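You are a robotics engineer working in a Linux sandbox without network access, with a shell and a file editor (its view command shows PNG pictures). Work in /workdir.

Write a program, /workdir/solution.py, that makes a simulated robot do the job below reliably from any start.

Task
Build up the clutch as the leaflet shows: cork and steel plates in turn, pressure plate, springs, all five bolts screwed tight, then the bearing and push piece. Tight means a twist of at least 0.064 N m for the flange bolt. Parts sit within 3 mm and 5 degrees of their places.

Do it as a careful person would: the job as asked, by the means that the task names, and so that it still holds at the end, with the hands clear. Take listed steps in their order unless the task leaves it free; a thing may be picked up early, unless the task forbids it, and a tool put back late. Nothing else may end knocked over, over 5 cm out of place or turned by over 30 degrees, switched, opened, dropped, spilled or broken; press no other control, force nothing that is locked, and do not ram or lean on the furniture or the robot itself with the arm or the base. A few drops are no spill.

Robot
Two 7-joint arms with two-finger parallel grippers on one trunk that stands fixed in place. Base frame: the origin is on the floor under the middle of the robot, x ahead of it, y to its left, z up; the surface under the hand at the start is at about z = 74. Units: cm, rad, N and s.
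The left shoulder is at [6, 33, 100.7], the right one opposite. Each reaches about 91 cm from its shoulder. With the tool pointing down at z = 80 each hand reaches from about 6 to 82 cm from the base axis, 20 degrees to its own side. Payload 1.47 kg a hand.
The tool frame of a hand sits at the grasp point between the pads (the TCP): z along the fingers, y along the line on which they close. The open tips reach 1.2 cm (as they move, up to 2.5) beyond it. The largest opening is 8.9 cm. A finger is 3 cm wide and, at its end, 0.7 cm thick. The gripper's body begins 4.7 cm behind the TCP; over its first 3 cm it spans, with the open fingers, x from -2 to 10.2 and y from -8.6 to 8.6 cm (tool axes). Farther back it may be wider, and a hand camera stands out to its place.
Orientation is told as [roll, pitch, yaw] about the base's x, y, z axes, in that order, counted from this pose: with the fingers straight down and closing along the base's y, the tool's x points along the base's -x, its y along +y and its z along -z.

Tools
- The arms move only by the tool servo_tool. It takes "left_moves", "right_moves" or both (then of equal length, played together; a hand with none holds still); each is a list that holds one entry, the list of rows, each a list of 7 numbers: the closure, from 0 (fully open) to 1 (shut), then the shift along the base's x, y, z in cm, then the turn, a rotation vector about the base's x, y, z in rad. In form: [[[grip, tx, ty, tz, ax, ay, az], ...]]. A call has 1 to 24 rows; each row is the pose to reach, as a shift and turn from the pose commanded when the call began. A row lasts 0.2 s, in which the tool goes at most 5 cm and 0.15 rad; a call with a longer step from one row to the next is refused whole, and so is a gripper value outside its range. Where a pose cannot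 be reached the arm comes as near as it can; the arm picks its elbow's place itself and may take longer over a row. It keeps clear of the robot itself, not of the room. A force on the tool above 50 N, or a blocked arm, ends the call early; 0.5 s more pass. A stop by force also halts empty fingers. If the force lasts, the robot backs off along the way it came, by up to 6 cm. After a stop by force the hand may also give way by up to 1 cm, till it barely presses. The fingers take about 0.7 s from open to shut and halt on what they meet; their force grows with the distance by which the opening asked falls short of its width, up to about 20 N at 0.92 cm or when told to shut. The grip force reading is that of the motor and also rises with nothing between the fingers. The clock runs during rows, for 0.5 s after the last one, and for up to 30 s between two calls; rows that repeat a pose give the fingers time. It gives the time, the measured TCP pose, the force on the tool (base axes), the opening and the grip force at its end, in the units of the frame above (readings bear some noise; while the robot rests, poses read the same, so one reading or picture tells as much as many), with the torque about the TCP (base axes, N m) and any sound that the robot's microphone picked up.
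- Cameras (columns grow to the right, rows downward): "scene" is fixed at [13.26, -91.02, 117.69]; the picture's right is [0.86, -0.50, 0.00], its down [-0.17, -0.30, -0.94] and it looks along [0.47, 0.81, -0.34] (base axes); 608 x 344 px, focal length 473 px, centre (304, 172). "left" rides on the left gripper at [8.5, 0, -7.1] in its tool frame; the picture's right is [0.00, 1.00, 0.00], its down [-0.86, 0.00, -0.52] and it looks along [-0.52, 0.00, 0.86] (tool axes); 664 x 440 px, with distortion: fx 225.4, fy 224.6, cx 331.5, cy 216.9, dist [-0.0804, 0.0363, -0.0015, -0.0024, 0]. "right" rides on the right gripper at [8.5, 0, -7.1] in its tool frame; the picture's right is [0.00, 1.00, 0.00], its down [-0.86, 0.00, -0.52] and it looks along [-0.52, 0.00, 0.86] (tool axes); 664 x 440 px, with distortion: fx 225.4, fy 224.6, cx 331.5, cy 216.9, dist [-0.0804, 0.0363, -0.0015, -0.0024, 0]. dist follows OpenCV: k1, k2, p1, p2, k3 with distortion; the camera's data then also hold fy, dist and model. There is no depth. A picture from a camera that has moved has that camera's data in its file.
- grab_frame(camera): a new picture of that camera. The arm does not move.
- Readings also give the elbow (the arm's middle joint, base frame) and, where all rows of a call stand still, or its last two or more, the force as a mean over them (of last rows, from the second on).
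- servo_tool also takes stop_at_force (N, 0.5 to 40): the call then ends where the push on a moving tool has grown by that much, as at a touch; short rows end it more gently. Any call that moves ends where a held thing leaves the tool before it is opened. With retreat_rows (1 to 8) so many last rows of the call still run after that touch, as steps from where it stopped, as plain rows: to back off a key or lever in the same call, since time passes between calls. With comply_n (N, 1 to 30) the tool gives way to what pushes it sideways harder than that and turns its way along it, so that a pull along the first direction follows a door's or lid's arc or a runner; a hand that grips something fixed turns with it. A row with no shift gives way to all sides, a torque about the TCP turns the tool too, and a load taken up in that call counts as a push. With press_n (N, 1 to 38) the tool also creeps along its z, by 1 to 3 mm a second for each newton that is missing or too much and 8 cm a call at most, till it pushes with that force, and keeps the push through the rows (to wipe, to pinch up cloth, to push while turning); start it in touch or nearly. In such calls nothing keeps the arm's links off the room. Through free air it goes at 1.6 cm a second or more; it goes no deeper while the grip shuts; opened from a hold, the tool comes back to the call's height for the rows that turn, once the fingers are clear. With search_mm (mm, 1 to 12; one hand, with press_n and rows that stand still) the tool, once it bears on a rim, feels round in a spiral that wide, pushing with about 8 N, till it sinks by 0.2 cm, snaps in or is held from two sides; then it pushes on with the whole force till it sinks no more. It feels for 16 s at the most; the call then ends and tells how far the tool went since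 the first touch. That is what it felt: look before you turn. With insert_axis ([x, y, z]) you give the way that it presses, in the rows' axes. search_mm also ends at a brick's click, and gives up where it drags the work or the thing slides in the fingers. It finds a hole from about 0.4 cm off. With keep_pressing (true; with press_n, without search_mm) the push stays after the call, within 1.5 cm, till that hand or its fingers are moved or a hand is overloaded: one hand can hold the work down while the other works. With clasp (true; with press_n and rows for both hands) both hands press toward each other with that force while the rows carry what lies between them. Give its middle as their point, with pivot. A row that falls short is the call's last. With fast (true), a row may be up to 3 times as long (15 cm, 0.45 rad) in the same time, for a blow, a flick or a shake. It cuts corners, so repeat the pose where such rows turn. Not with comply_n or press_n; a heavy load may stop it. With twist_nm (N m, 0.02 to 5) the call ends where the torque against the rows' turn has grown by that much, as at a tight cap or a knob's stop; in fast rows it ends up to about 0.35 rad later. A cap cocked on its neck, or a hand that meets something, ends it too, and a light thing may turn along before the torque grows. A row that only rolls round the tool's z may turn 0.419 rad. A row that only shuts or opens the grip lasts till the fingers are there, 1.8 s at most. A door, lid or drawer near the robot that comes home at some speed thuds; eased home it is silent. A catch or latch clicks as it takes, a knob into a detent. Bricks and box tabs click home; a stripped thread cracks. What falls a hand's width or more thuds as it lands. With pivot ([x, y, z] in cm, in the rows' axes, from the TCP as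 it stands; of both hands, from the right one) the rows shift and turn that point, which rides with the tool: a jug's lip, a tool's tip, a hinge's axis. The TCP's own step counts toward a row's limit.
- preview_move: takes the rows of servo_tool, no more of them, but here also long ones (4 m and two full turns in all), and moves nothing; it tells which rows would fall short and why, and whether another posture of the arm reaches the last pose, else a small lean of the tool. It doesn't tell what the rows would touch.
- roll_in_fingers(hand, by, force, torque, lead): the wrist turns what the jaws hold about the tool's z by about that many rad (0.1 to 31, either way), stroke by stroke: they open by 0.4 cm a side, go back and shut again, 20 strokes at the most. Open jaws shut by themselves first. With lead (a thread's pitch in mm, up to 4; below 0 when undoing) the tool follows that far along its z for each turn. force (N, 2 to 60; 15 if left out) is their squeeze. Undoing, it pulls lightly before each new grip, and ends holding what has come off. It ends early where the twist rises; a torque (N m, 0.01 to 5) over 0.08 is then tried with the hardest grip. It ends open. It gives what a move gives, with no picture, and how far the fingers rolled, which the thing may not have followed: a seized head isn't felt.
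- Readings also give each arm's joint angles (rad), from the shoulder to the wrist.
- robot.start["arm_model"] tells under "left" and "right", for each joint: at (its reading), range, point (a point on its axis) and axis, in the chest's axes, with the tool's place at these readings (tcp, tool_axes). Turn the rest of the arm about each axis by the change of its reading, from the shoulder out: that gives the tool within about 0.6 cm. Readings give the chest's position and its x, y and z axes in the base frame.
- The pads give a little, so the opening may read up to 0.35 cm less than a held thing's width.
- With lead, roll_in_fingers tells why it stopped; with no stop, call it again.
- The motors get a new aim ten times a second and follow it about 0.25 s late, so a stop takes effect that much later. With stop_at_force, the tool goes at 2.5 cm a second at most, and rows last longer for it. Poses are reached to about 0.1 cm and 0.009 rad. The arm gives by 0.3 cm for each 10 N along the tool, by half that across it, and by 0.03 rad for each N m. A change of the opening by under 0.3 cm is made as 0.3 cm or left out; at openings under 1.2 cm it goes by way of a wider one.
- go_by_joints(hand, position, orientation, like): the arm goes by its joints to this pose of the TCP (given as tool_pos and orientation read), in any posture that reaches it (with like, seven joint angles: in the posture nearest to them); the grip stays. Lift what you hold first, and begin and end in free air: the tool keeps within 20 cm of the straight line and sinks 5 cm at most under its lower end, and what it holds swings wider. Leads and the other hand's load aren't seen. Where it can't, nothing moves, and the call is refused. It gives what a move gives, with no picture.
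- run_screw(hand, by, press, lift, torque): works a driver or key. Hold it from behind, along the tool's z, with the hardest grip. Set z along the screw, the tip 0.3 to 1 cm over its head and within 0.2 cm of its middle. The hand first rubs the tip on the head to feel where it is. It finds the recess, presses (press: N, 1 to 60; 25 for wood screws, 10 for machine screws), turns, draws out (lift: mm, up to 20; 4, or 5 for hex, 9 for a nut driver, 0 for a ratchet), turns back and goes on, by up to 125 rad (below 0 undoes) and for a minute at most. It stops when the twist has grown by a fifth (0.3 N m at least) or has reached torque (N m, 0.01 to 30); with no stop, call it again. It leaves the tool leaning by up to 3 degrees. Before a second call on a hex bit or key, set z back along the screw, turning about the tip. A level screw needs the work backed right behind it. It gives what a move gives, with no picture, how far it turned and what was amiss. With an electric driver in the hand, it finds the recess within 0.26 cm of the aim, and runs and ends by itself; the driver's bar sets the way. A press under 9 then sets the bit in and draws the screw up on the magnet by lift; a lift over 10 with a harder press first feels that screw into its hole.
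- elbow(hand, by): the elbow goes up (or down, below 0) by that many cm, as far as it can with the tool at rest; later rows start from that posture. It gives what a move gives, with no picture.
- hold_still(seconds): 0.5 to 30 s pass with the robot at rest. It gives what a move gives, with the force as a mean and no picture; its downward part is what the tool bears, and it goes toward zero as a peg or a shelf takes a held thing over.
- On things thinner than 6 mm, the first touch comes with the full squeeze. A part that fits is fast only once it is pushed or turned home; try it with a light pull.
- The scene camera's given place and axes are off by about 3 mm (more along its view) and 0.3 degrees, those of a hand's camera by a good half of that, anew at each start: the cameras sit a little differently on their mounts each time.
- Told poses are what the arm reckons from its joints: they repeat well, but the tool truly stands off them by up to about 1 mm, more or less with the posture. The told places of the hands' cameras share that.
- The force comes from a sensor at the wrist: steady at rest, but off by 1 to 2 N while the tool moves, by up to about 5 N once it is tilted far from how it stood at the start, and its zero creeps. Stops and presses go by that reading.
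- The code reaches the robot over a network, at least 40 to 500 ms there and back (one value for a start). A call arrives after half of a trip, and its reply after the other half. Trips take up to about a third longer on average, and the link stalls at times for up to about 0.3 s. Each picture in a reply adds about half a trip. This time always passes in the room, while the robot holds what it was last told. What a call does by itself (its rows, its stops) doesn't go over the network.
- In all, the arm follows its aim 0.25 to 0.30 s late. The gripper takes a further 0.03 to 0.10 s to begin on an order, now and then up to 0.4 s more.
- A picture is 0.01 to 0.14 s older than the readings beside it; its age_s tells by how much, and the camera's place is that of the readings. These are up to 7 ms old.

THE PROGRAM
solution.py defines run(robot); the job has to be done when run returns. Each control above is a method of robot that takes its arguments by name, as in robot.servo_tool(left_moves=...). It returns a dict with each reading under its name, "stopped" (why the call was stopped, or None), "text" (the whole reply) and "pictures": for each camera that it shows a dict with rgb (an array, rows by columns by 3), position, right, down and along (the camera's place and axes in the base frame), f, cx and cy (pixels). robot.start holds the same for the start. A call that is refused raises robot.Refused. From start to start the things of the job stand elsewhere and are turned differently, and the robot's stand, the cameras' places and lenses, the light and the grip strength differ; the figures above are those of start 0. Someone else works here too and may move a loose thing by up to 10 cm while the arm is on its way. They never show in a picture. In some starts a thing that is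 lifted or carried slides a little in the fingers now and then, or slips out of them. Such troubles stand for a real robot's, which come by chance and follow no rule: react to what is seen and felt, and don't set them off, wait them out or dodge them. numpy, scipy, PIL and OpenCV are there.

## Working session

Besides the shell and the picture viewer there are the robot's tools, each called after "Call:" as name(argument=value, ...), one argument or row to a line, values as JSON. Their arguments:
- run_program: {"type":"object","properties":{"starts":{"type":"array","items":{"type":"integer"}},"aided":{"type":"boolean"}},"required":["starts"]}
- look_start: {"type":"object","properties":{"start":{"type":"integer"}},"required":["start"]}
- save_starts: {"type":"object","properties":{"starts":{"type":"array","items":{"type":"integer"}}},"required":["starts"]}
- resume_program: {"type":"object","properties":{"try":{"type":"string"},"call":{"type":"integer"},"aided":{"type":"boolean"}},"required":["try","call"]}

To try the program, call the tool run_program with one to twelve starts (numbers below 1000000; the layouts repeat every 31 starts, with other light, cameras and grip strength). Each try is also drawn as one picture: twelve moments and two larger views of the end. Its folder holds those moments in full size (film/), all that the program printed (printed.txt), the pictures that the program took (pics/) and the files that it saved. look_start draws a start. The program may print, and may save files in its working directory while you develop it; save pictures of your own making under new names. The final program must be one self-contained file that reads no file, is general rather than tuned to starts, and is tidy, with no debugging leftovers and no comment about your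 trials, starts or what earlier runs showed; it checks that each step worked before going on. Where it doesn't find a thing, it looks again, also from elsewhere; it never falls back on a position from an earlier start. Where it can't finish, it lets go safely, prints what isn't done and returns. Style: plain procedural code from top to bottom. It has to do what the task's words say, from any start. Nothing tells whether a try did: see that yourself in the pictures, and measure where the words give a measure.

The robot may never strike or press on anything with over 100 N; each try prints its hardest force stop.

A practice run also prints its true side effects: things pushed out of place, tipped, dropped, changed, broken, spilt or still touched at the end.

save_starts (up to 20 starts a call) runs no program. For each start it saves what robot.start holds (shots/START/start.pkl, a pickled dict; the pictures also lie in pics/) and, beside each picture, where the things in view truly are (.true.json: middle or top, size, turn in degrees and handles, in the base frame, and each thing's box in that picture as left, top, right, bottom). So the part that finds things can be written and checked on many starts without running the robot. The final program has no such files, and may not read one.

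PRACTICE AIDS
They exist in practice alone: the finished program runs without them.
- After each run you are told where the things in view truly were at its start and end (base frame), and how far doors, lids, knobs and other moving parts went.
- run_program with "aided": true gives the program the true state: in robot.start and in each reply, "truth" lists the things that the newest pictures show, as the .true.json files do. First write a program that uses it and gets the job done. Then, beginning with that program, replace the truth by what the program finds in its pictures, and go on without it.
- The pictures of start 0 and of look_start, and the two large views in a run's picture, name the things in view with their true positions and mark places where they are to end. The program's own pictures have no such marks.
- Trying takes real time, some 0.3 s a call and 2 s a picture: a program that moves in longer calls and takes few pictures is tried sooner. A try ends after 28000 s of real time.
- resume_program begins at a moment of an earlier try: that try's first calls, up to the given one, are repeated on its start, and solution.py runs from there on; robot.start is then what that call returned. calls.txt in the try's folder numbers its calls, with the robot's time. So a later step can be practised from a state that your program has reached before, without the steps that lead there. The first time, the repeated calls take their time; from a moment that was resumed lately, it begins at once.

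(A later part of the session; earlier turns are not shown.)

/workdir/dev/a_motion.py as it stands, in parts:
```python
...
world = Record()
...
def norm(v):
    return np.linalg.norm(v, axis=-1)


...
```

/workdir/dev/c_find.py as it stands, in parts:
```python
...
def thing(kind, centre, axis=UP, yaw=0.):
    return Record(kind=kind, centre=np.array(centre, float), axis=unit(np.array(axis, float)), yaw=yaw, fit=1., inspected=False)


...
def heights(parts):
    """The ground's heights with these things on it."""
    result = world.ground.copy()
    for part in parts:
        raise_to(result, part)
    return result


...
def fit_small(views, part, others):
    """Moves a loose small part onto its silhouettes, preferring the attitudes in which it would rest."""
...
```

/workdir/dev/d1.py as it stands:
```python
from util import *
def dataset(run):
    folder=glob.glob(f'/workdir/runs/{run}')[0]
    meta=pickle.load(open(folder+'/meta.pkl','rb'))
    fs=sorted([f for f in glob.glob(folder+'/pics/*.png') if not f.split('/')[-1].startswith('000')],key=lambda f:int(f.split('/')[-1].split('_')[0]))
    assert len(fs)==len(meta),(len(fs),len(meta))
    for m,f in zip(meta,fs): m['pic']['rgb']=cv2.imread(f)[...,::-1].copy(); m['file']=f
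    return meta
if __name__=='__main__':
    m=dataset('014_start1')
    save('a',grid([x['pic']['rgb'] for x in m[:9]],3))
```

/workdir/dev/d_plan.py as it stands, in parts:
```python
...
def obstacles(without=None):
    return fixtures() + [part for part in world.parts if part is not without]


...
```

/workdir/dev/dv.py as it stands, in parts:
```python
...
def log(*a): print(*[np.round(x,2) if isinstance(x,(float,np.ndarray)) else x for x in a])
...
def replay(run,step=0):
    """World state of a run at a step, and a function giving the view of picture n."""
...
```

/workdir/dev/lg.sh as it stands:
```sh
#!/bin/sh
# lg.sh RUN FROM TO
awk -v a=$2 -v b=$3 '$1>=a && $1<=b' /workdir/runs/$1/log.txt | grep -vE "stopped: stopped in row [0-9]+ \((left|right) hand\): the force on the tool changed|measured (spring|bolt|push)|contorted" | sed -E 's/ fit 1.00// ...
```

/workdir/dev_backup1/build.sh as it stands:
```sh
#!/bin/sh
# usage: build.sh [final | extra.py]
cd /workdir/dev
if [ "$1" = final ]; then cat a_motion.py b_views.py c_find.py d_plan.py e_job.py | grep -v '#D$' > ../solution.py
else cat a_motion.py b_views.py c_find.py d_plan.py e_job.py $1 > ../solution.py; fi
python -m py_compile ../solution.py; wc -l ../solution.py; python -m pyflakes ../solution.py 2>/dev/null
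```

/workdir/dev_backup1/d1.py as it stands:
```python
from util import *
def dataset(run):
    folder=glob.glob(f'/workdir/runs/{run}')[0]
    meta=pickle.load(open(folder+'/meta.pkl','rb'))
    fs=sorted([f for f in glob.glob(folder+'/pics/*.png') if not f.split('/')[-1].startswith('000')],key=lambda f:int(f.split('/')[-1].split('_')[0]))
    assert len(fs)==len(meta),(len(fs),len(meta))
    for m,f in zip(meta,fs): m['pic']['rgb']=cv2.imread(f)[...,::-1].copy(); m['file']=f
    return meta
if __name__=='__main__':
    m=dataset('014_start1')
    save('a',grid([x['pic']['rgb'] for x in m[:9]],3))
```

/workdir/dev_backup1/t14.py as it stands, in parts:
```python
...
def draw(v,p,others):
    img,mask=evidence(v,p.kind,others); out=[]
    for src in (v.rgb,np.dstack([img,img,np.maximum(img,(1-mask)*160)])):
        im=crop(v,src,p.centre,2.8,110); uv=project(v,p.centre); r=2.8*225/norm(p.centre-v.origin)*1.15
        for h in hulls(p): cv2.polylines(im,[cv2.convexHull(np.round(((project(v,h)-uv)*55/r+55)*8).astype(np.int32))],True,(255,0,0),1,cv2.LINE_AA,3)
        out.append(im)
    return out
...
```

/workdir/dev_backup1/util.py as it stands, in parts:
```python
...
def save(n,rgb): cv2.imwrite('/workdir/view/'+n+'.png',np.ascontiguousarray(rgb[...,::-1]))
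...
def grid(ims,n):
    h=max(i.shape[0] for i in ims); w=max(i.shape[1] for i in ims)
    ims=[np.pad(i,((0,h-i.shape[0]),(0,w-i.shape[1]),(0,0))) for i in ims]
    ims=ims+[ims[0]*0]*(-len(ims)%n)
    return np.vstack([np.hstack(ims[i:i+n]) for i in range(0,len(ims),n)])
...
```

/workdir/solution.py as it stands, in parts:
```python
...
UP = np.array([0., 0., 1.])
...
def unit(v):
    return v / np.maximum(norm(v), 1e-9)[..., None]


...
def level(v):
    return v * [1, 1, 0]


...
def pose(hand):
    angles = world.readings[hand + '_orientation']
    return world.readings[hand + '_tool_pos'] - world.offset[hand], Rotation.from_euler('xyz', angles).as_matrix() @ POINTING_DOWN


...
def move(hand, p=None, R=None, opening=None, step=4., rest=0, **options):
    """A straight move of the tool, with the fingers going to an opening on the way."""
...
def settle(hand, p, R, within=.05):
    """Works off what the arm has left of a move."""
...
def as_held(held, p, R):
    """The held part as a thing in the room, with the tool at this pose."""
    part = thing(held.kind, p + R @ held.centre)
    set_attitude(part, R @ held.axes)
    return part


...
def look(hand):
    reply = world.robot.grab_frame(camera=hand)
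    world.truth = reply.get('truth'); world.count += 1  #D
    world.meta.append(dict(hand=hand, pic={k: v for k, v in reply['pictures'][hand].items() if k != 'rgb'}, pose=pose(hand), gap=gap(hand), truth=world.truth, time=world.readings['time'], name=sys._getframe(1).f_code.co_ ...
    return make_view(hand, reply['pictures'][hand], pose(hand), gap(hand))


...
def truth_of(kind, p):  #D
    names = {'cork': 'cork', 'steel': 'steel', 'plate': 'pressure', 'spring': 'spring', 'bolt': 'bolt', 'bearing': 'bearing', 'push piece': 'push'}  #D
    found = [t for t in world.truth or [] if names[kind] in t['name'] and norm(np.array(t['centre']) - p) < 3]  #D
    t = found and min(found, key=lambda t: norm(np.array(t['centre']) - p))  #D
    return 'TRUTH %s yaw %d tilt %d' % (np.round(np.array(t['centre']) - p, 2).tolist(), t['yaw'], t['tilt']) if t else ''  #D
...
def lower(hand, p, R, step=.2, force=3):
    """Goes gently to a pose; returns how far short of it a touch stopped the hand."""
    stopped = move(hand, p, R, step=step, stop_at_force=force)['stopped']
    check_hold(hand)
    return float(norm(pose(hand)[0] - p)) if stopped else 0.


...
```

```bash
cd /workdir/dev; cat > t22.py <<'E'
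import re,glob,sys,numpy as np,collections
prof=collections.defaultdict(list); N=collections.defaultdict(list)
for f in sorted(glob.glob(f'/workdir/runs/{sys.argv[1]}_start*/log.txt')):
    if sys.argv[1]=='018' and f.split('start')[1].split('/')[0] in '0 3 4'.split(): continue
    seq=[]; kind=None
    for l in open(f):
        m=re.search(r'expected (\w+)',l)
        if m: kind=m[1]
        if ' seat ' in l and 'entry' in l: seq=[]; lean=re.search(r'lean (\S+)',l)[1]
        m=re.search(r'feel \[(\S+), (\S+)\] depth (\S+)',l)
        if m: seq.append([float(x) for x in m.groups()])
        if seq and ('done' in l or 'SETBACK' in l):
            s=np.array(seq); ok='done' in l
            N[kind].append('%d%s'%(len(s),'' if ok else '!'))
            if ok:
                for r in s[:-1]: prof[kind].append((np.hypot(*(r[:2]-s[-1,:2])),r[2]))
                prof[kind+' ok'].append((np.hypot(*s[-1,:2]),s[-1,2]))
            else: print(f.split('/')[-2],l.split()[0],kind,lean,s[:,2].tolist())
            seq=[]
for k,v in N.items(): print(k,' '.join(v))
for k,v in prof.items():
    v=np.array(v); print(k,[(round(a,2),len(w),np.round(np.percentile(w,[10,50,90]),2).tolist()) for a in np.arange(0,.5,.08) for w in [v[(v[:,0]>=a)&(v[:,0]<a+.08),1]] if len(w)])
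E
python t22.py 018 | sed 's/np.float64//g'; grep -h " rim " ../runs/018_start[26789]/log.txt | awk '{printf "%s ",$3}'
cat > t23.py <<'E'
from dv import *
import sys
def show(run,step):
    replay(run,step); g=np.clip((heights(obstacles())-74)*50,0,255).astype(np.uint8); return np.dstack([g,g//2+world.bench*40,world.free_mat*100]).astype(np.uint8)[::-1,::-1]
view=replay('018_start4',7); print([(r.centre,np.degrees(r.yaw)) for r in world.racks])
save('a',grid([show('018_start4',0),show('018_start4',7),view(50).rgb,view(57).rgb],2))
E
python t23.py
```

```text
018_start6 1448 bolt 0.00 [-0.35, -0.03, -0.43, -0.43, -0.04, -0.44, -0.44, -0.05, -0.33, -0.43, -0.44, -0.43, -0.43, -0.44, -0.43, -0.44, -0.43, -0.42, -0.45, -0.43, -0.44, -0.42, -0.43, -0.43]
018_start8 816 spring 0.09 [0.18, 0.09, 0.03, 0.11, 0.03, 0.04, 0.03, 0.05, 0.14, 0.19, 0.05, 0.01, 0.05, 0.04, 0.03, 0.04, 0.05, 0.06, 0.04, 0.05, 0.06, 0.06, 0.05, 0.06]
018_start9 787 spring 0.00 [-0.04, 0.06, -0.03, -0.04, 0.22, -0.05, -0.05, 0.05, 0.01, -0.03, -0.04, -0.06, -0.04, 0.06, -0.04, -0.03, -0.04, -0.03, -0.03, 0.41, -0.02, -0.04, -0.05, -0.02]
018_start9 1560 bolt 0.00 [0.05, -0.02, 0.02, 0.06, -0.02, -0.02, -0.03, 0.11, -0.03, 0.08, -0.02, -0.03, -0.02, -0.02, -0.02, -0.01, -0.02, -0.01, -0.01, -0.02, 0.01, -0.01, 0.0, 0.0]
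plate 1 1 1 1 1 1
spring 3 1 9 3 1 1 6 3 1 1 1 1 1 7 4 1 1 7 4 1 4 1 1 24! 9 1 13 11 24! 2 3
bolt 7 1 1 1 1 4 1 1 24! 1 1 1 4 1 1 1 2 5 1 7 9 24! 4 5 3
push 2 2 2
plate ok [((0.0), 6, [1.76, 2.18, 2.34])]
spring [((0.0), 1, [0.14, 0.14, 0.14]), ((0.08), 23, [0.03, 0.13, 0.25]), ((0.16), 19, [-0.01, 0.06, 0.17]), ((0.24), 14, [-0.1, 0.02, 0.07]), ((0.32), 11, [0.02, 0.04, 0.07]), ((0.4), 3, [0.05, 0.07, 0.07]), ((0.48), 1, [0.08, 0.08, 0.08])]
spring ok [((0.0), 17, [1.43, 2.5, 2.75]), ((0.08), 6, [1.44, 2.22, 2.62]), ((0.16), 4, [0.89, 1.62, 2.64]), ((0.24), 2, [1.01, 1.67, 2.34])]
bolt [((0.0), 1, [0.12, 0.12, 0.12]), ((0.08), 7, [-0.0, 0.02, 0.07]), ((0.16), 9, [-0.02, 0.0, 0.03]), ((0.24), 14, [-0.02, 0.0, 0.02]), ((0.32), 4, [-0.01, 0.01, 0.03]), ((0.4), 3, [-0.01, 0.01, 0.01]), ((0.48), 2, [0.0, 0.0, 0.01])]
bolt ok [((0.0), 9, [0.35, 0.37, 0.38]), ((0.08), 7, [0.32, 0.37, 0.39]), ((0.16), 6, [0.36, 0.38, 0.4]), ((0.24), 1, [0.34, 0.34, 0.34])]
push [((0.08), 2, [0.07, 0.07, 0.07]), ((0.16), 1, [-0.05, -0.05, -0.05])]
push ok [((0.08), 2, [0.66, 0.9, 1.13]), ((0.16), 1, [0.94, 0.94, 0.94])]
-0.04 -0.08 0.09 0.02 0.03 -0.09 -0.03 -0.1 -0.07 0.0 -0.05 -0.04 0.04 0.05 -0.05 -0.13 -0.07 -0.12 0.14 -0.07 -0.1 -0.11 -0.12 -0.17 -0.0 [(array([48.02, 36.94,  0.  ]), np.float64(79.49999999999999)), (array([ 45.65, -34.89,   0.  ]), np.float64(69.0)), (array([ 76.39, -34.77,   0.  ]), np.float64(106.49999999999999)), (array([ 50.93, -19.88,   0.  ]), np.float64(69.0)), (array([71.54, 34.95,  0.  ]), np.float64(90.0)), (array([71.53, 18.95,  0.  ]), np.float64(90.0)), (array([47.69, 21.04,  0.  ]), np.float64(94.5))]
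```

View /workdir/view/a.png

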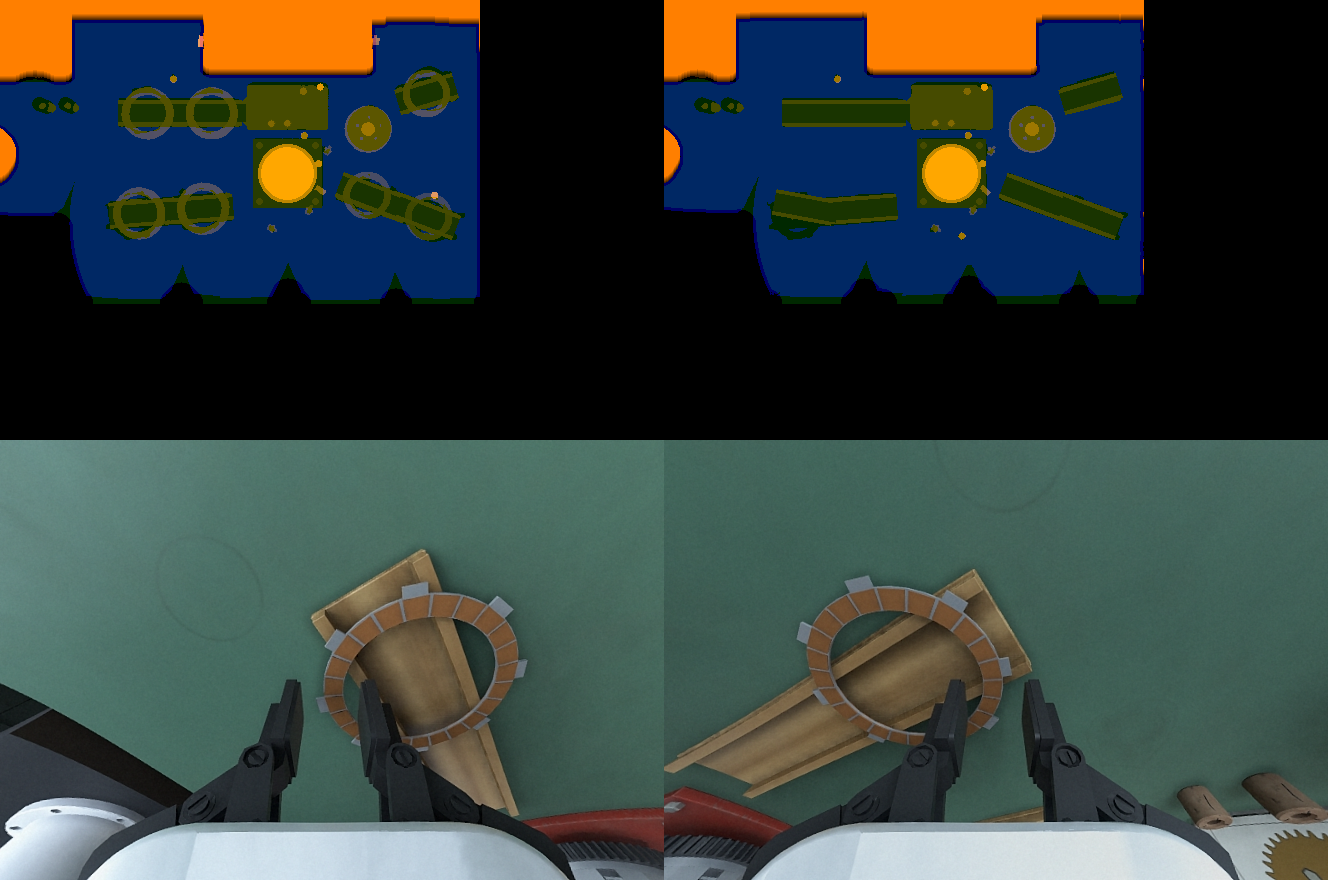

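```bash
cd /workdir; grep -h -B1 -E "fell short" runs/018_start{2,10}/log.txt | grep -E "fell" | cut -c1-170 | sed -n '1,5p'; echo; for s in 6 7; do echo "=== $s"; grep -E "STEP 1[3-7]|SURVEY|SETBACK|TRY bolt|not found|slipped|set down|HEARD" runs/018_start$s/log.txt | awk '$1>600' | sed -E 's/, / /g' | cut -c1-150 | head -24; done; echo; grep -h -B4 "slipped out" runs/018_start{0,4,7,9}/log.txt | grep -v measured | sed -E 's/, / /g' | cut -c1-130
```

```text
169    fell short right [72.55, -59.95, 91.3] [71.68, -58.62, 91.06] [-0.31, 1.18, -0.32, 0.38, 0.29, 1.61, -0.65]
241    fell short right [72.55, -59.95, 91.3] [71.84, -58.46, 91.27] [-0.3, 1.16, -0.3, 0.4, 0.26, 1.6, -0.65]
2282    fell short right [76.75, -22.86, 89.64] [76.41, -23.43, 89.55] [0.16, 1.19, -0.14, 0.4, 0.13, 1.56, 0.84]
506    fell short left [76.77, 23.77, 88.47] [77.25, 25.52, 86.87] [0.05, 1.26, 0.32, 0.35, -0.3, 1.54, -1.5]
570    fell short left [76.77, 23.77, 88.4] [77.32, 25.59, 86.44] [0.1, 1.23, 0.02, 0.41, -0.02, 1.5, -1.54]

=== 6
668 == STEP 13 bolt
668 TRY bolt [68.93 -3.93 75.5] 0
865 == STEP 14 bolt
865 TRY bolt [68.91 4.05 75.5] 0
1059 == STEP 15 bolt
1059 TRY bolt [68.91 8.06 75.5] 0
1241 == STEP 16 bolt
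1241 TRY bolt [84.95 -28.36 75.15] 0
1283  set down bolt [41.98 -0.04 74.97] [0.25 -0.92 -0.31]
1283 TRY bolt [41.98 -0.04 74.97] 0
1448 SETBACK the bolt does not go in
1461  set down bolt [42.0 -0.03 75.11] [0.3 0.34 0.89]
1461 TRY bolt [42.0 -0.03 75.11] 0
1666 == STEP 17 bolt
1666 TRY bolt [48.98 -2.31 76.94] 0
1676    not found; saw [] pic 126
1676 SETBACK the bolt is not where it was
1703 SURVEY pus[58 -10] pus[77 -4] bea[49 29] bea[92 23] bea[92 -20]
1703 SETBACK no bolt is to be seen
1723 SURVEY pla[61 71] pus[77 -4] bea[49 30] pus[58 -10] bea[82 -19] bea[81 20] bea[82 -17] bea[85 22]
1723 SETBACK no bolt is to be seen
1753 SURVEY pla[62 72] pus[58 -10] pus[77 -4] bea[94 -21] bea[92 23]
1753 SETBACK no bolt is to be seen
1775 SURVEY pla[61 72] pus[77 -4] pus[58 -10] bea[88 -20] bea[49 30]
=== 7
615  set down spring [42.02 -0.06 74.79] [0.9 0.45 0.0]
703 == STEP 13 bolt
703 TRY bolt [68.95 8.04 75.5] 0
888 == STEP 14 bolt
888 TRY bolt [68.96 0.02 75.5] 0
1084 == STEP 15 bolt
1084 TRY bolt [66.07 6.46 74.92] 0
1120  set down bolt [42.05 -0.02 74.9] [-0.04 0.98 0.18]
1120 TRY bolt [60.25 3.49 80.79] 0
1129    not found; saw [] pic 101
1129 SETBACK the bolt is not where it was
1129 TRY bolt [42.05 -0.02 74.9] 0
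1370 == STEP 16 bolt
1370 TRY bolt [48.97 9.05 75.17] 0
1402 SETBACK the bolt slipped out
1426 SURVEY bea[77 -6] bol[49 9] pus[64 -9] pus[59 -9] bea[89 21] bea[81 -19] bea[81 17]
1426 TRY bolt [48.97 9.3 75.06] 0
1463  set down bolt [42.1 -0.07 74.97] [0.35 0.89 -0.31]
1463 TRY bolt [42.1 -0.07 74.97] 0
1674 == STEP 17 bolt
1720 SURVEY pus[64 -9] bea[77 -6] pus[59 -9] bol[86 21] bea[81 18] bea[81 -19]
1720 TRY bolt [85.68 21.18 76.0] 0
1734    not found; saw [] pic 144
1734 SETBACK the bolt is not where it was

455  hover spring [41.69 0.84 75.6] tilt 0 yaw 0 fit 0.91 pic 67 TRUTH [0.01 -0.04 0.0] yaw 127 tilt 0
455  grip right fit seat lean 0.00 cost 0.0 open 2.8 [41.69 0.84 78.83]
464  shut short 0.0 gap 1.45 of 1.5 [0.01 0.02 -0.02] [0.0 0.2 0.8]
470 SETBACK the spring slipped out
--
2357   expected spring [40.99 -0.07 89.96] tilt 44 yaw 82 fit 1.00 pic 138 TRUTH [0.01 0.07 -0.06] yaw -60 tilt 134
2368  pass short 0.0 [0.02 0.01 0.03] gap 1.45 [-0.1 0.4 1.6]
2380 SETBACK the spring slipped out
--
787  hover spring [80.07 28.47 75.6] tilt 0 yaw 0 fit 0.90 pic 103 TRUTH [0.03 0.03 0.0] yaw -20 tilt 0
787  grip left fit seat lean 0.10 cost 0.2 open 2.8 [79.82 28.47 78.82]
794  shut short 0.0 gap 1.43 of 1.5 [-0.04 0.02 0.01] [0.3 0.6 0.0]
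801 SETBACK the spring slipped out
--
1781   posts [0 1 2] [0.41 -0.51 0.0]
1781  seat right [59.79 -0.5 86.15] entry 86.6 lean 0.00 q7 -0.2
1786 SETBACK the bolt slipped out
--
1392  hover bolt [48.98 9.07 74.97] tilt 106 yaw 0 fit 0.72 pic 112 
1392  grip right rough rest lean 0.00 cost 3.1 open 3.2 [48.9 9.88 77.37]
1400  shut short 0.0 gap 1.51 of 1.9 [0.07 0.09 0.26] [-0.4 -0.9 3.7]
1402 SETBACK the bolt slipped out
--
61  shut short 0.0 gap 2.0 of 1.8 [-0.03 0.06 -0.0] [-0.1 0.0 0.1]
63   expected cork [72.93 8.51 78.92] tilt 0 yaw 9 fit 1.00 pic 13 TRUTH [0.07 0.09 0.18] yaw -35 tilt 0
68 SETBACK the cork slipped out
```

```bash
cd /workdir; dev/lg.sh 018_start9 56 135 | grep -vE "posts|lowered"; echo; dev/lg.sh 018_start0 470 520 170| head -8;  dev/lg.sh 018_start4 801 860 170 | head -12; echo; dev/lg.sh 018_start6 1241 1305;  dev/lg.sh 018_start8 2080 2240 | grep -E "TRY|not found|seen|grip|SURV"
```

```text
57  hover cork [72.91 8.54 75.43] tilt 0 yaw 9 fit 0.82 pic 12 TRUTH [0.09 -0.04 0.07] yaw -35 tilt 0
57  grip left fit seat lean 0.00 cost 0.0 open 3.1 [73.1 13.99 77.47]
61  shut short 0.0 gap 2.0 of 1.8 [-0.03 0.06 -0.0] [-0.1 0.0 0.1]
63   expected cork [72.93 8.51 78.92] tilt 0 yaw 9 pic 13 TRUTH [0.07 0.09 0.18] yaw -35 tilt 0
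63   measured cork [72.86 8.51 78.91] tilt 0 yaw 9 fit 0.68 pic 13 TRUTH [0.14 0.09 0.19] yaw -35 tilt 0
65    stopped: stopped in row 2 (left hand): the held thing left the tool; the commanded pose is now the measured o
68 SETBACK the cork slipped out
89 SURVEY ste[59 -50] ste[77 -51] pla[77 -34] ste[61 -34] cor[74 10] cor[52 21] cor[72 25] cor[55 5] spr[48 5] spr[78 3] spr[66 -42] spr[51 -28] spr[5
89 TRY cork [72.35 24.66 75.65] 0
102  hover cork [72.15 24.48 75.35] tilt 0 yaw -9 fit 0.82 pic 21 TRUTH [0.15 0.02 0.15] yaw -10 tilt 0
102  grip left fit seat lean 0.00 cost 0.0 open 3.1 [72.34 29.93 77.4]
108  shut short 0.0 gap 2.05 of 1.8 [0.05 -0.02 -0.02] [-0.2 0.0 -0.2]
110   expected cork [72.06 24.49 78.79] tilt 0 yaw -9 pic 22 TRUTH [0.14 0.01 0.21] yaw -10 tilt 0
110   measured cork [72.12 24.45 78.91] tilt 0 yaw -9 fit 0.67 pic 22 TRUTH [0.08 0.05 0.09] yaw -10 tilt 0
114   expected cork [61.56 -14.89 84.47] tilt 0 yaw 0 pic 23 TRUTH [-0.06 -0.01 -0.07] yaw -3 tilt 1
114   measured cork [61.44 -14.94 84.38] tilt 1 yaw -2 fit 0.65 pic 23 TRUTH [0.06 0.04 0.02] yaw -3 tilt 1
114  seat left [60.66 -9.49 83.28] entry 82.97 lean 0.03 q7 0.8
122  done cork [61.5 -14.9 79.0] tilt 0 yaw 0 pic 24 TRUTH [0.0 -0.1 -0.9] yaw 0 tilt 0
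122 == STEP 1 steel
122 TRY steel [76.93 -50.58 75.24] 0
130  hover steel [76.65 -50.63 75.28] tilt 0 yaw 10 fit 0.80 pic 25 TRUTH [0.15 0.03 0.22] yaw -20 tilt 0
130  grip right fit seat lean 0.00 cost 0.0 open 2.9 [75.41 -45.68 77.34]
134  shut short 0.0 gap 1.59 of 1.6 [-0.07 -0.01 -0.03] [0.0 0.2 0.5]

470    stopped: stopped in row 7 (right hand): the held thing left the tool; the commanded pose is now the measured 
470 SETBACK the spring slipped out
495 CRASH Traceback (most recent call last):
518 SURVEY pla[61 72] spr[45 16] spr[51 -22] spr[36 5] spr[50 -22] spr[53 -22] bol[69 0] pus[66 -8] bol[45 -5] bol[50 10] bea[44 30] bol[69 -4] bol[57 -10] bol[86 -25] be
518 TRY spring [52.5 -22.0 76.1] 0
801    stopped: stopped in row 14 (left hand): the held thing left the tool; the commanded pose is now the measured 
801 SETBACK the spring slipped out
822 SURVEY spr[66 0] pus[77 -4] bol[47 -6] bol[62 -10] bol[69 0] bol[69 4] pus[43 3] bea[94 -22] bea[46 13] bea[94 22]
822 TRY spring [66.49 -0.41 75.55] 0
835  seen spring [66.51 -0.42 75.59] tilt 44 yaw 0 fit 0.85 pic 112 TRUTH [-0.01 0.02 0.01] yaw -2 tilt 50
841  hover spring [66.51 -0.41 75.56] tilt 46 yaw 0 fit 0.63 pic 113 TRUTH [-0.01 0.01 0.04] yaw -2 tilt 50
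841 SETBACK the spring has moved

1241 == STEP 16 bolt
1241 TRY bolt [84.95 -28.36 75.15] 0
1257  seen bolt [85.04 -28.55 74.96] tilt 108 yaw 0 fit 0.78 pic 109 
1261  hover bolt [85.04 -28.54 74.95] tilt 108 yaw 0 fit 0.81 pic 110 
1261  grip right rough rest lean 0.40 cost 2.3 open 3.7 [84.32 -28.21 76.94]
1268  shut short 0.0 gap 2.31 of 2.4 [-0.01 -0.02 -0.03] [0.9 0.3 1.0]
1283  set down bolt [41.98 -0.04 74.97] [0.25 -0.92 -0.31]
1283 TRY bolt [41.98 -0.04 74.97] 0
1290  seen bolt [41.99 0.0 74.94] tilt 108 yaw 0 fit 0.74 pic 112 
1296  hover bolt [41.94 0.03 74.99] tilt 108 yaw 0 fit 0.60 pic 113 
1296  grip right pass pass lean 0.00 cost 0.0 open 1.9 [41.5 1.93 77.32]
1302  shut short 0.0 gap 0.55 of 0.6 [-0.0 0.01 0.07] [0.8 0.4 0.5]
2088    not found; saw [('bolt' [76.8 -4.5 77.1] np.float64(0.59))] pic 126
2088 TRY push piece [63.03 -1.39 80.74] 0
2096    not found; saw [] pic 128
2096 TRY push piece [62.64 2.92 79.95] 0
2108    not found; saw [] pic 130
2135 SURVEY pla[61 72] pus[77 -4] bol[91 -23] bea[89 20] bea[81 -20]
2135 TRY push piece [76.77 -4.01 75.4] 1
2147    not found; saw [] pic 138
2176 SURVEY pla[61 72] pus[77 -4] bea[92 -23]
2176 TRY push piece [76.8 -3.94 75.4] 2
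2193  seen push piece [76.82 -3.98 75.4] tilt 0 yaw 0 fit 0.77 pic 147 TRUTH [0.18 -0.02 -0.0] yaw -90 tilt 0
2201  grip right fit seat lean 0.20 cost 0.5 open 2.9 [76.47 -4.37 78.38]
```

```bash
cd /workdir/dev; cat t14.py | head -14; cat > t24.py <<'E'
from dv import *
from t14 import draw
ims=[]
def show(): g=np.clip((heights(obstacles())-74)*50,0,255).astype(np.uint8); return np.dstack([g,g//2+world.bench*60,world.free_mat*100]).astype(np.uint8)[::-1,::-1]
M=[]
for run,step,ns,kind,c in (('018_start8',19,(125,126,137,138),'push piece',[77,-4,75.4]),('018_start6',17,(111,112,113),'bolt',[42,0,74.95]),('018_start4',13,(111,112,113),'spring',[66.5,-.4,75.56])):
    view=replay(run,step); V=[view(n) for n in ns]; p=thing(kind,c)
    world.parts=[q for q in world.parts if norm(q.centre-p.centre)>3]
    fit_small(V[:2],p,obstacles()); print(p.centre,p.axis,p.fit)
    for v in V: ims+=draw(v,p,obstacles())
    M.append(show())
save('a',grid([grid([up(i,1.35) for i in ims],8),grid(M[:2],2)],1))
E
python t24.py
```

```text
from dv import *
import sys,collections
quiet(); ims=[]; rng=np.random.default_rng(0); R=collections.defaultdict(list)
def draw(v,p,others):
    img,mask=evidence(v,p.kind,others); out=[]
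    for src in (v.rgb,np.dstack([img,img,np.maximum(img,(1-mask)*160)])):
        im=crop(v,src,p.centre,2.8,110); uv=project(v,p.centre); r=2.8*225/norm(p.centre-v.origin)*1.15
        for h in hulls(p): cv2.polylines(im,[cv2.convexHull(np.round(((project(v,h)-uv)*55/r+55)*8).astype(np.int32))],True,(255,0,0),1,cv2.LINE_AA,3)
        out.append(im)
    return out
if __name__=='__main__':
  for s in STARTS:
    V,T=prepared(s,None); S=[v for v in V if v.name=='survey']
    F=find_flat(S)
[76.87 -4.   75.4 ] [0. 0. 1.] 0.42814513574749596
[41.99 -0.   74.94] [ 0.24 -0.92 -0.31] 0.7631763025991616
[66.51 -0.41 75.58] [ 0.68 -0.16  0.71] 0.8648210528606454
```

View /workdir/view/a.png

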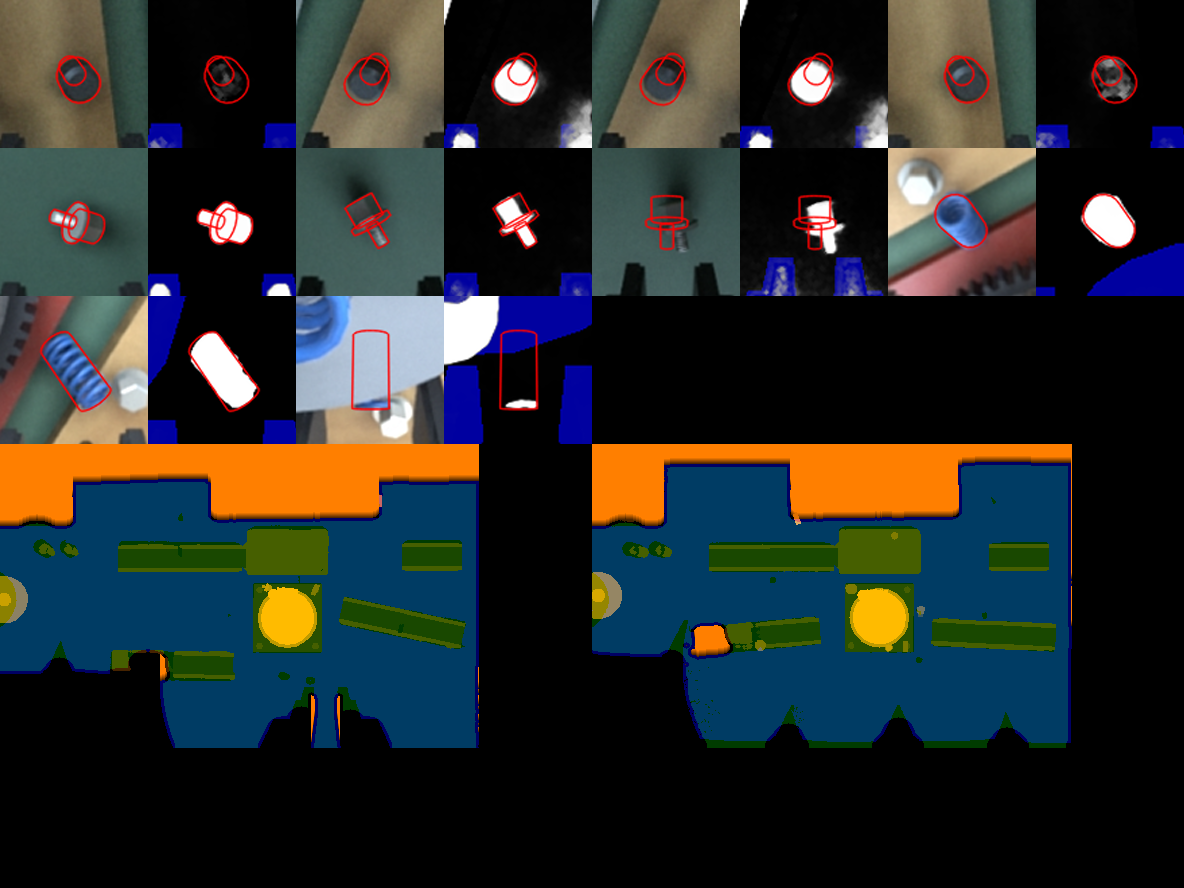

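```bash
cd /workdir/dev; cat > t25.py <<'E'
import re,glob,sys,numpy as np,collections
R=collections.defaultdict(list)
for f in sorted(glob.glob(f'/workdir/runs/{sys.argv[1]}_start*/log.txt')):
    for l in open(f):
        m=re.search(r'expected (\w+).*?\[(.*?)\] tilt (\d+) yaw (\S+) .*pic (\d+) TRUTH \[(.*?)\] yaw (\S+) tilt (\d+)',l)
        if not m: continue
        k=m[1]; e=np.array(eval(m[6])); t,tt=int(m[3]),int(m[8]); dt=min(abs(t-tt),abs(180-t-tt))
        if k in('cork','steel','plate') and np.linalg.norm(e)<.6: continue
        R[k].append([*e,dt])
        if np.linalg.norm(e)>.27 or dt>4: print(f.split('/')[-2][4:],l.split()[0],k,'pic',m[5],e,dt,'pass' if t>30 else '')
for k,v in R.items(): print(k,len(v),np.round(np.median(abs(np.array(v)),0),2))
E
python t25.py 018
cat > x_probe.py <<'E'
def feel_in(hand,p,R,entry,_feel=feel_in):
    kind=world.held[hand].kind
    _feel(hand,p,R,entry)
    c=pose(hand)[0]; low=UP*(entry-(.7 if kind=='spring' else .55)); top=entry+.45
    def state():
        look(hand); t=as_held(world.held[hand],*pose(hand)); return truth_of(kind,t.centre)
    move(hand,level(c)+UP*top); log('CENTRE',c-p,state())
    for name in ('force9','comply','search2'):
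      for r in (.12,.2,.3):
        for d in ((1,0),(0,1),(-1,0),(0,-1))[:4 if r==.2 else 2]:
            o=r*unit(level(R[:,:2]@d)); q=level(c)+o; t0=world.readings['time']
            settle(hand,q+UP*top,R,.04); a=(pose(hand)[0]-c)@R
            if name=='force9': lower(hand,q+low,R,.15,9)
            else:
                lower(hand,q+low,R,.15,2.5)
                if pose(hand)[0][2]>entry-.3:
                    if name=='comply': move(hand,rest=8,press_n=7,comply_n=1)
                    else: move(hand,rest=4,press_n=5,search_mm=2,insert_axis=[0,0,-1])
            b=pose(hand)[0]; f=np.array(world.readings[hand+'_contact_force'])@R; t=world.readings['time']-t0
            move(hand,level(b)+UP*top)
            log('PROBE',kind,name,a[:2],'->',((b-c)@R)[:2],'depth',entry-b[2],f,'%.0fs'%t,state())
    _feel(hand,level(c)+UP*p[2],R,entry)
E
python mkresume.py 018_start7 12 13; cat x_probe.py >> ../solution.py
```

```text
start0 155 steel pic 24 [-0.66  0.17  0.14] 0 
start0 758 spring pic 89 [ 0.    0.01 -0.29] 1 
start0 1223 spring pic 106 [-0.56 -0.04  0.07] 27 
start0 1416 spring pic 112 [-0.45 -0.47 -0.02] 28 
start0 1805 spring pic 124 [-0.49 -0.41 -0.03] 24 
start0 2172 spring pic 134 [-0.45 -0.28  0.15] 23 
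start0 2486 spring pic 155 [-0.47 -0.52 -0.02] 29 
start3 146 steel pic 25 [-0.06 -0.6   0.17] 0 
start3 199 steel pic 33 [0.44 0.34 0.24] 1 
start3 314 spring pic 51 [-0.14 -0.54 -0.02] 18 
start3 481 spring pic 55 [ 0.13  0.14 -0.07] 16 
start3 638 spring pic 59 [ 0.15  0.13 -0.03] 15 
start3 801 spring pic 63 [0.17 0.12 0.03] 15 
start3 949 spring pic 67 [-0.5   0.27  0.09] 37 
start3 2333 bolt pic 126 [ 0.05 -0.04 -0.29] 1 pass
start3 2959 bolt pic 146 [-0.21 -0.13 -0.05] 8 
start3 3754 bolt pic 170 [-0.15 -0.14  0.04] 7 
start3 3947 bolt pic 176 [ 0.07 -0.17 -0.26] 2 
start4 249 steel pic 41 [ 0.63 -0.21  0.18] 1 
start4 255 steel pic 42 [-0.24 -0.67  0.13] 0 
start4 720 spring pic 94 [ 0.14 -0.24  0.  ] 1 
start4 2592 bolt pic 264 [ 0.52 -1.19 -1.36] 11 
start4 2862 bolt pic 272 [ 0.33 -2.09 -2.05] 70 
start4 3064 bolt pic 278 [ 0.12 -2.04 -2.07] 70 
start8 2067 bearing pic 123 [ 0.09  0.04 -0.38] 22 
steel 5 [0.44 0.34 0.17 0.  ]
spring 81 [0.05 0.05 0.04 1.  ]
bolt 43 [0.05 0.08 0.06 1.  ]
bearing 3 [0.09 0.04 0.03 1.  ]
push 3 [0.05 0.1  0.02 1.  ]
1577 ../solution.py
call [['362', '573.4', 's', 'servo_tool'], ['363', '573.6', 's', 'grab_frame']] 573.4
```

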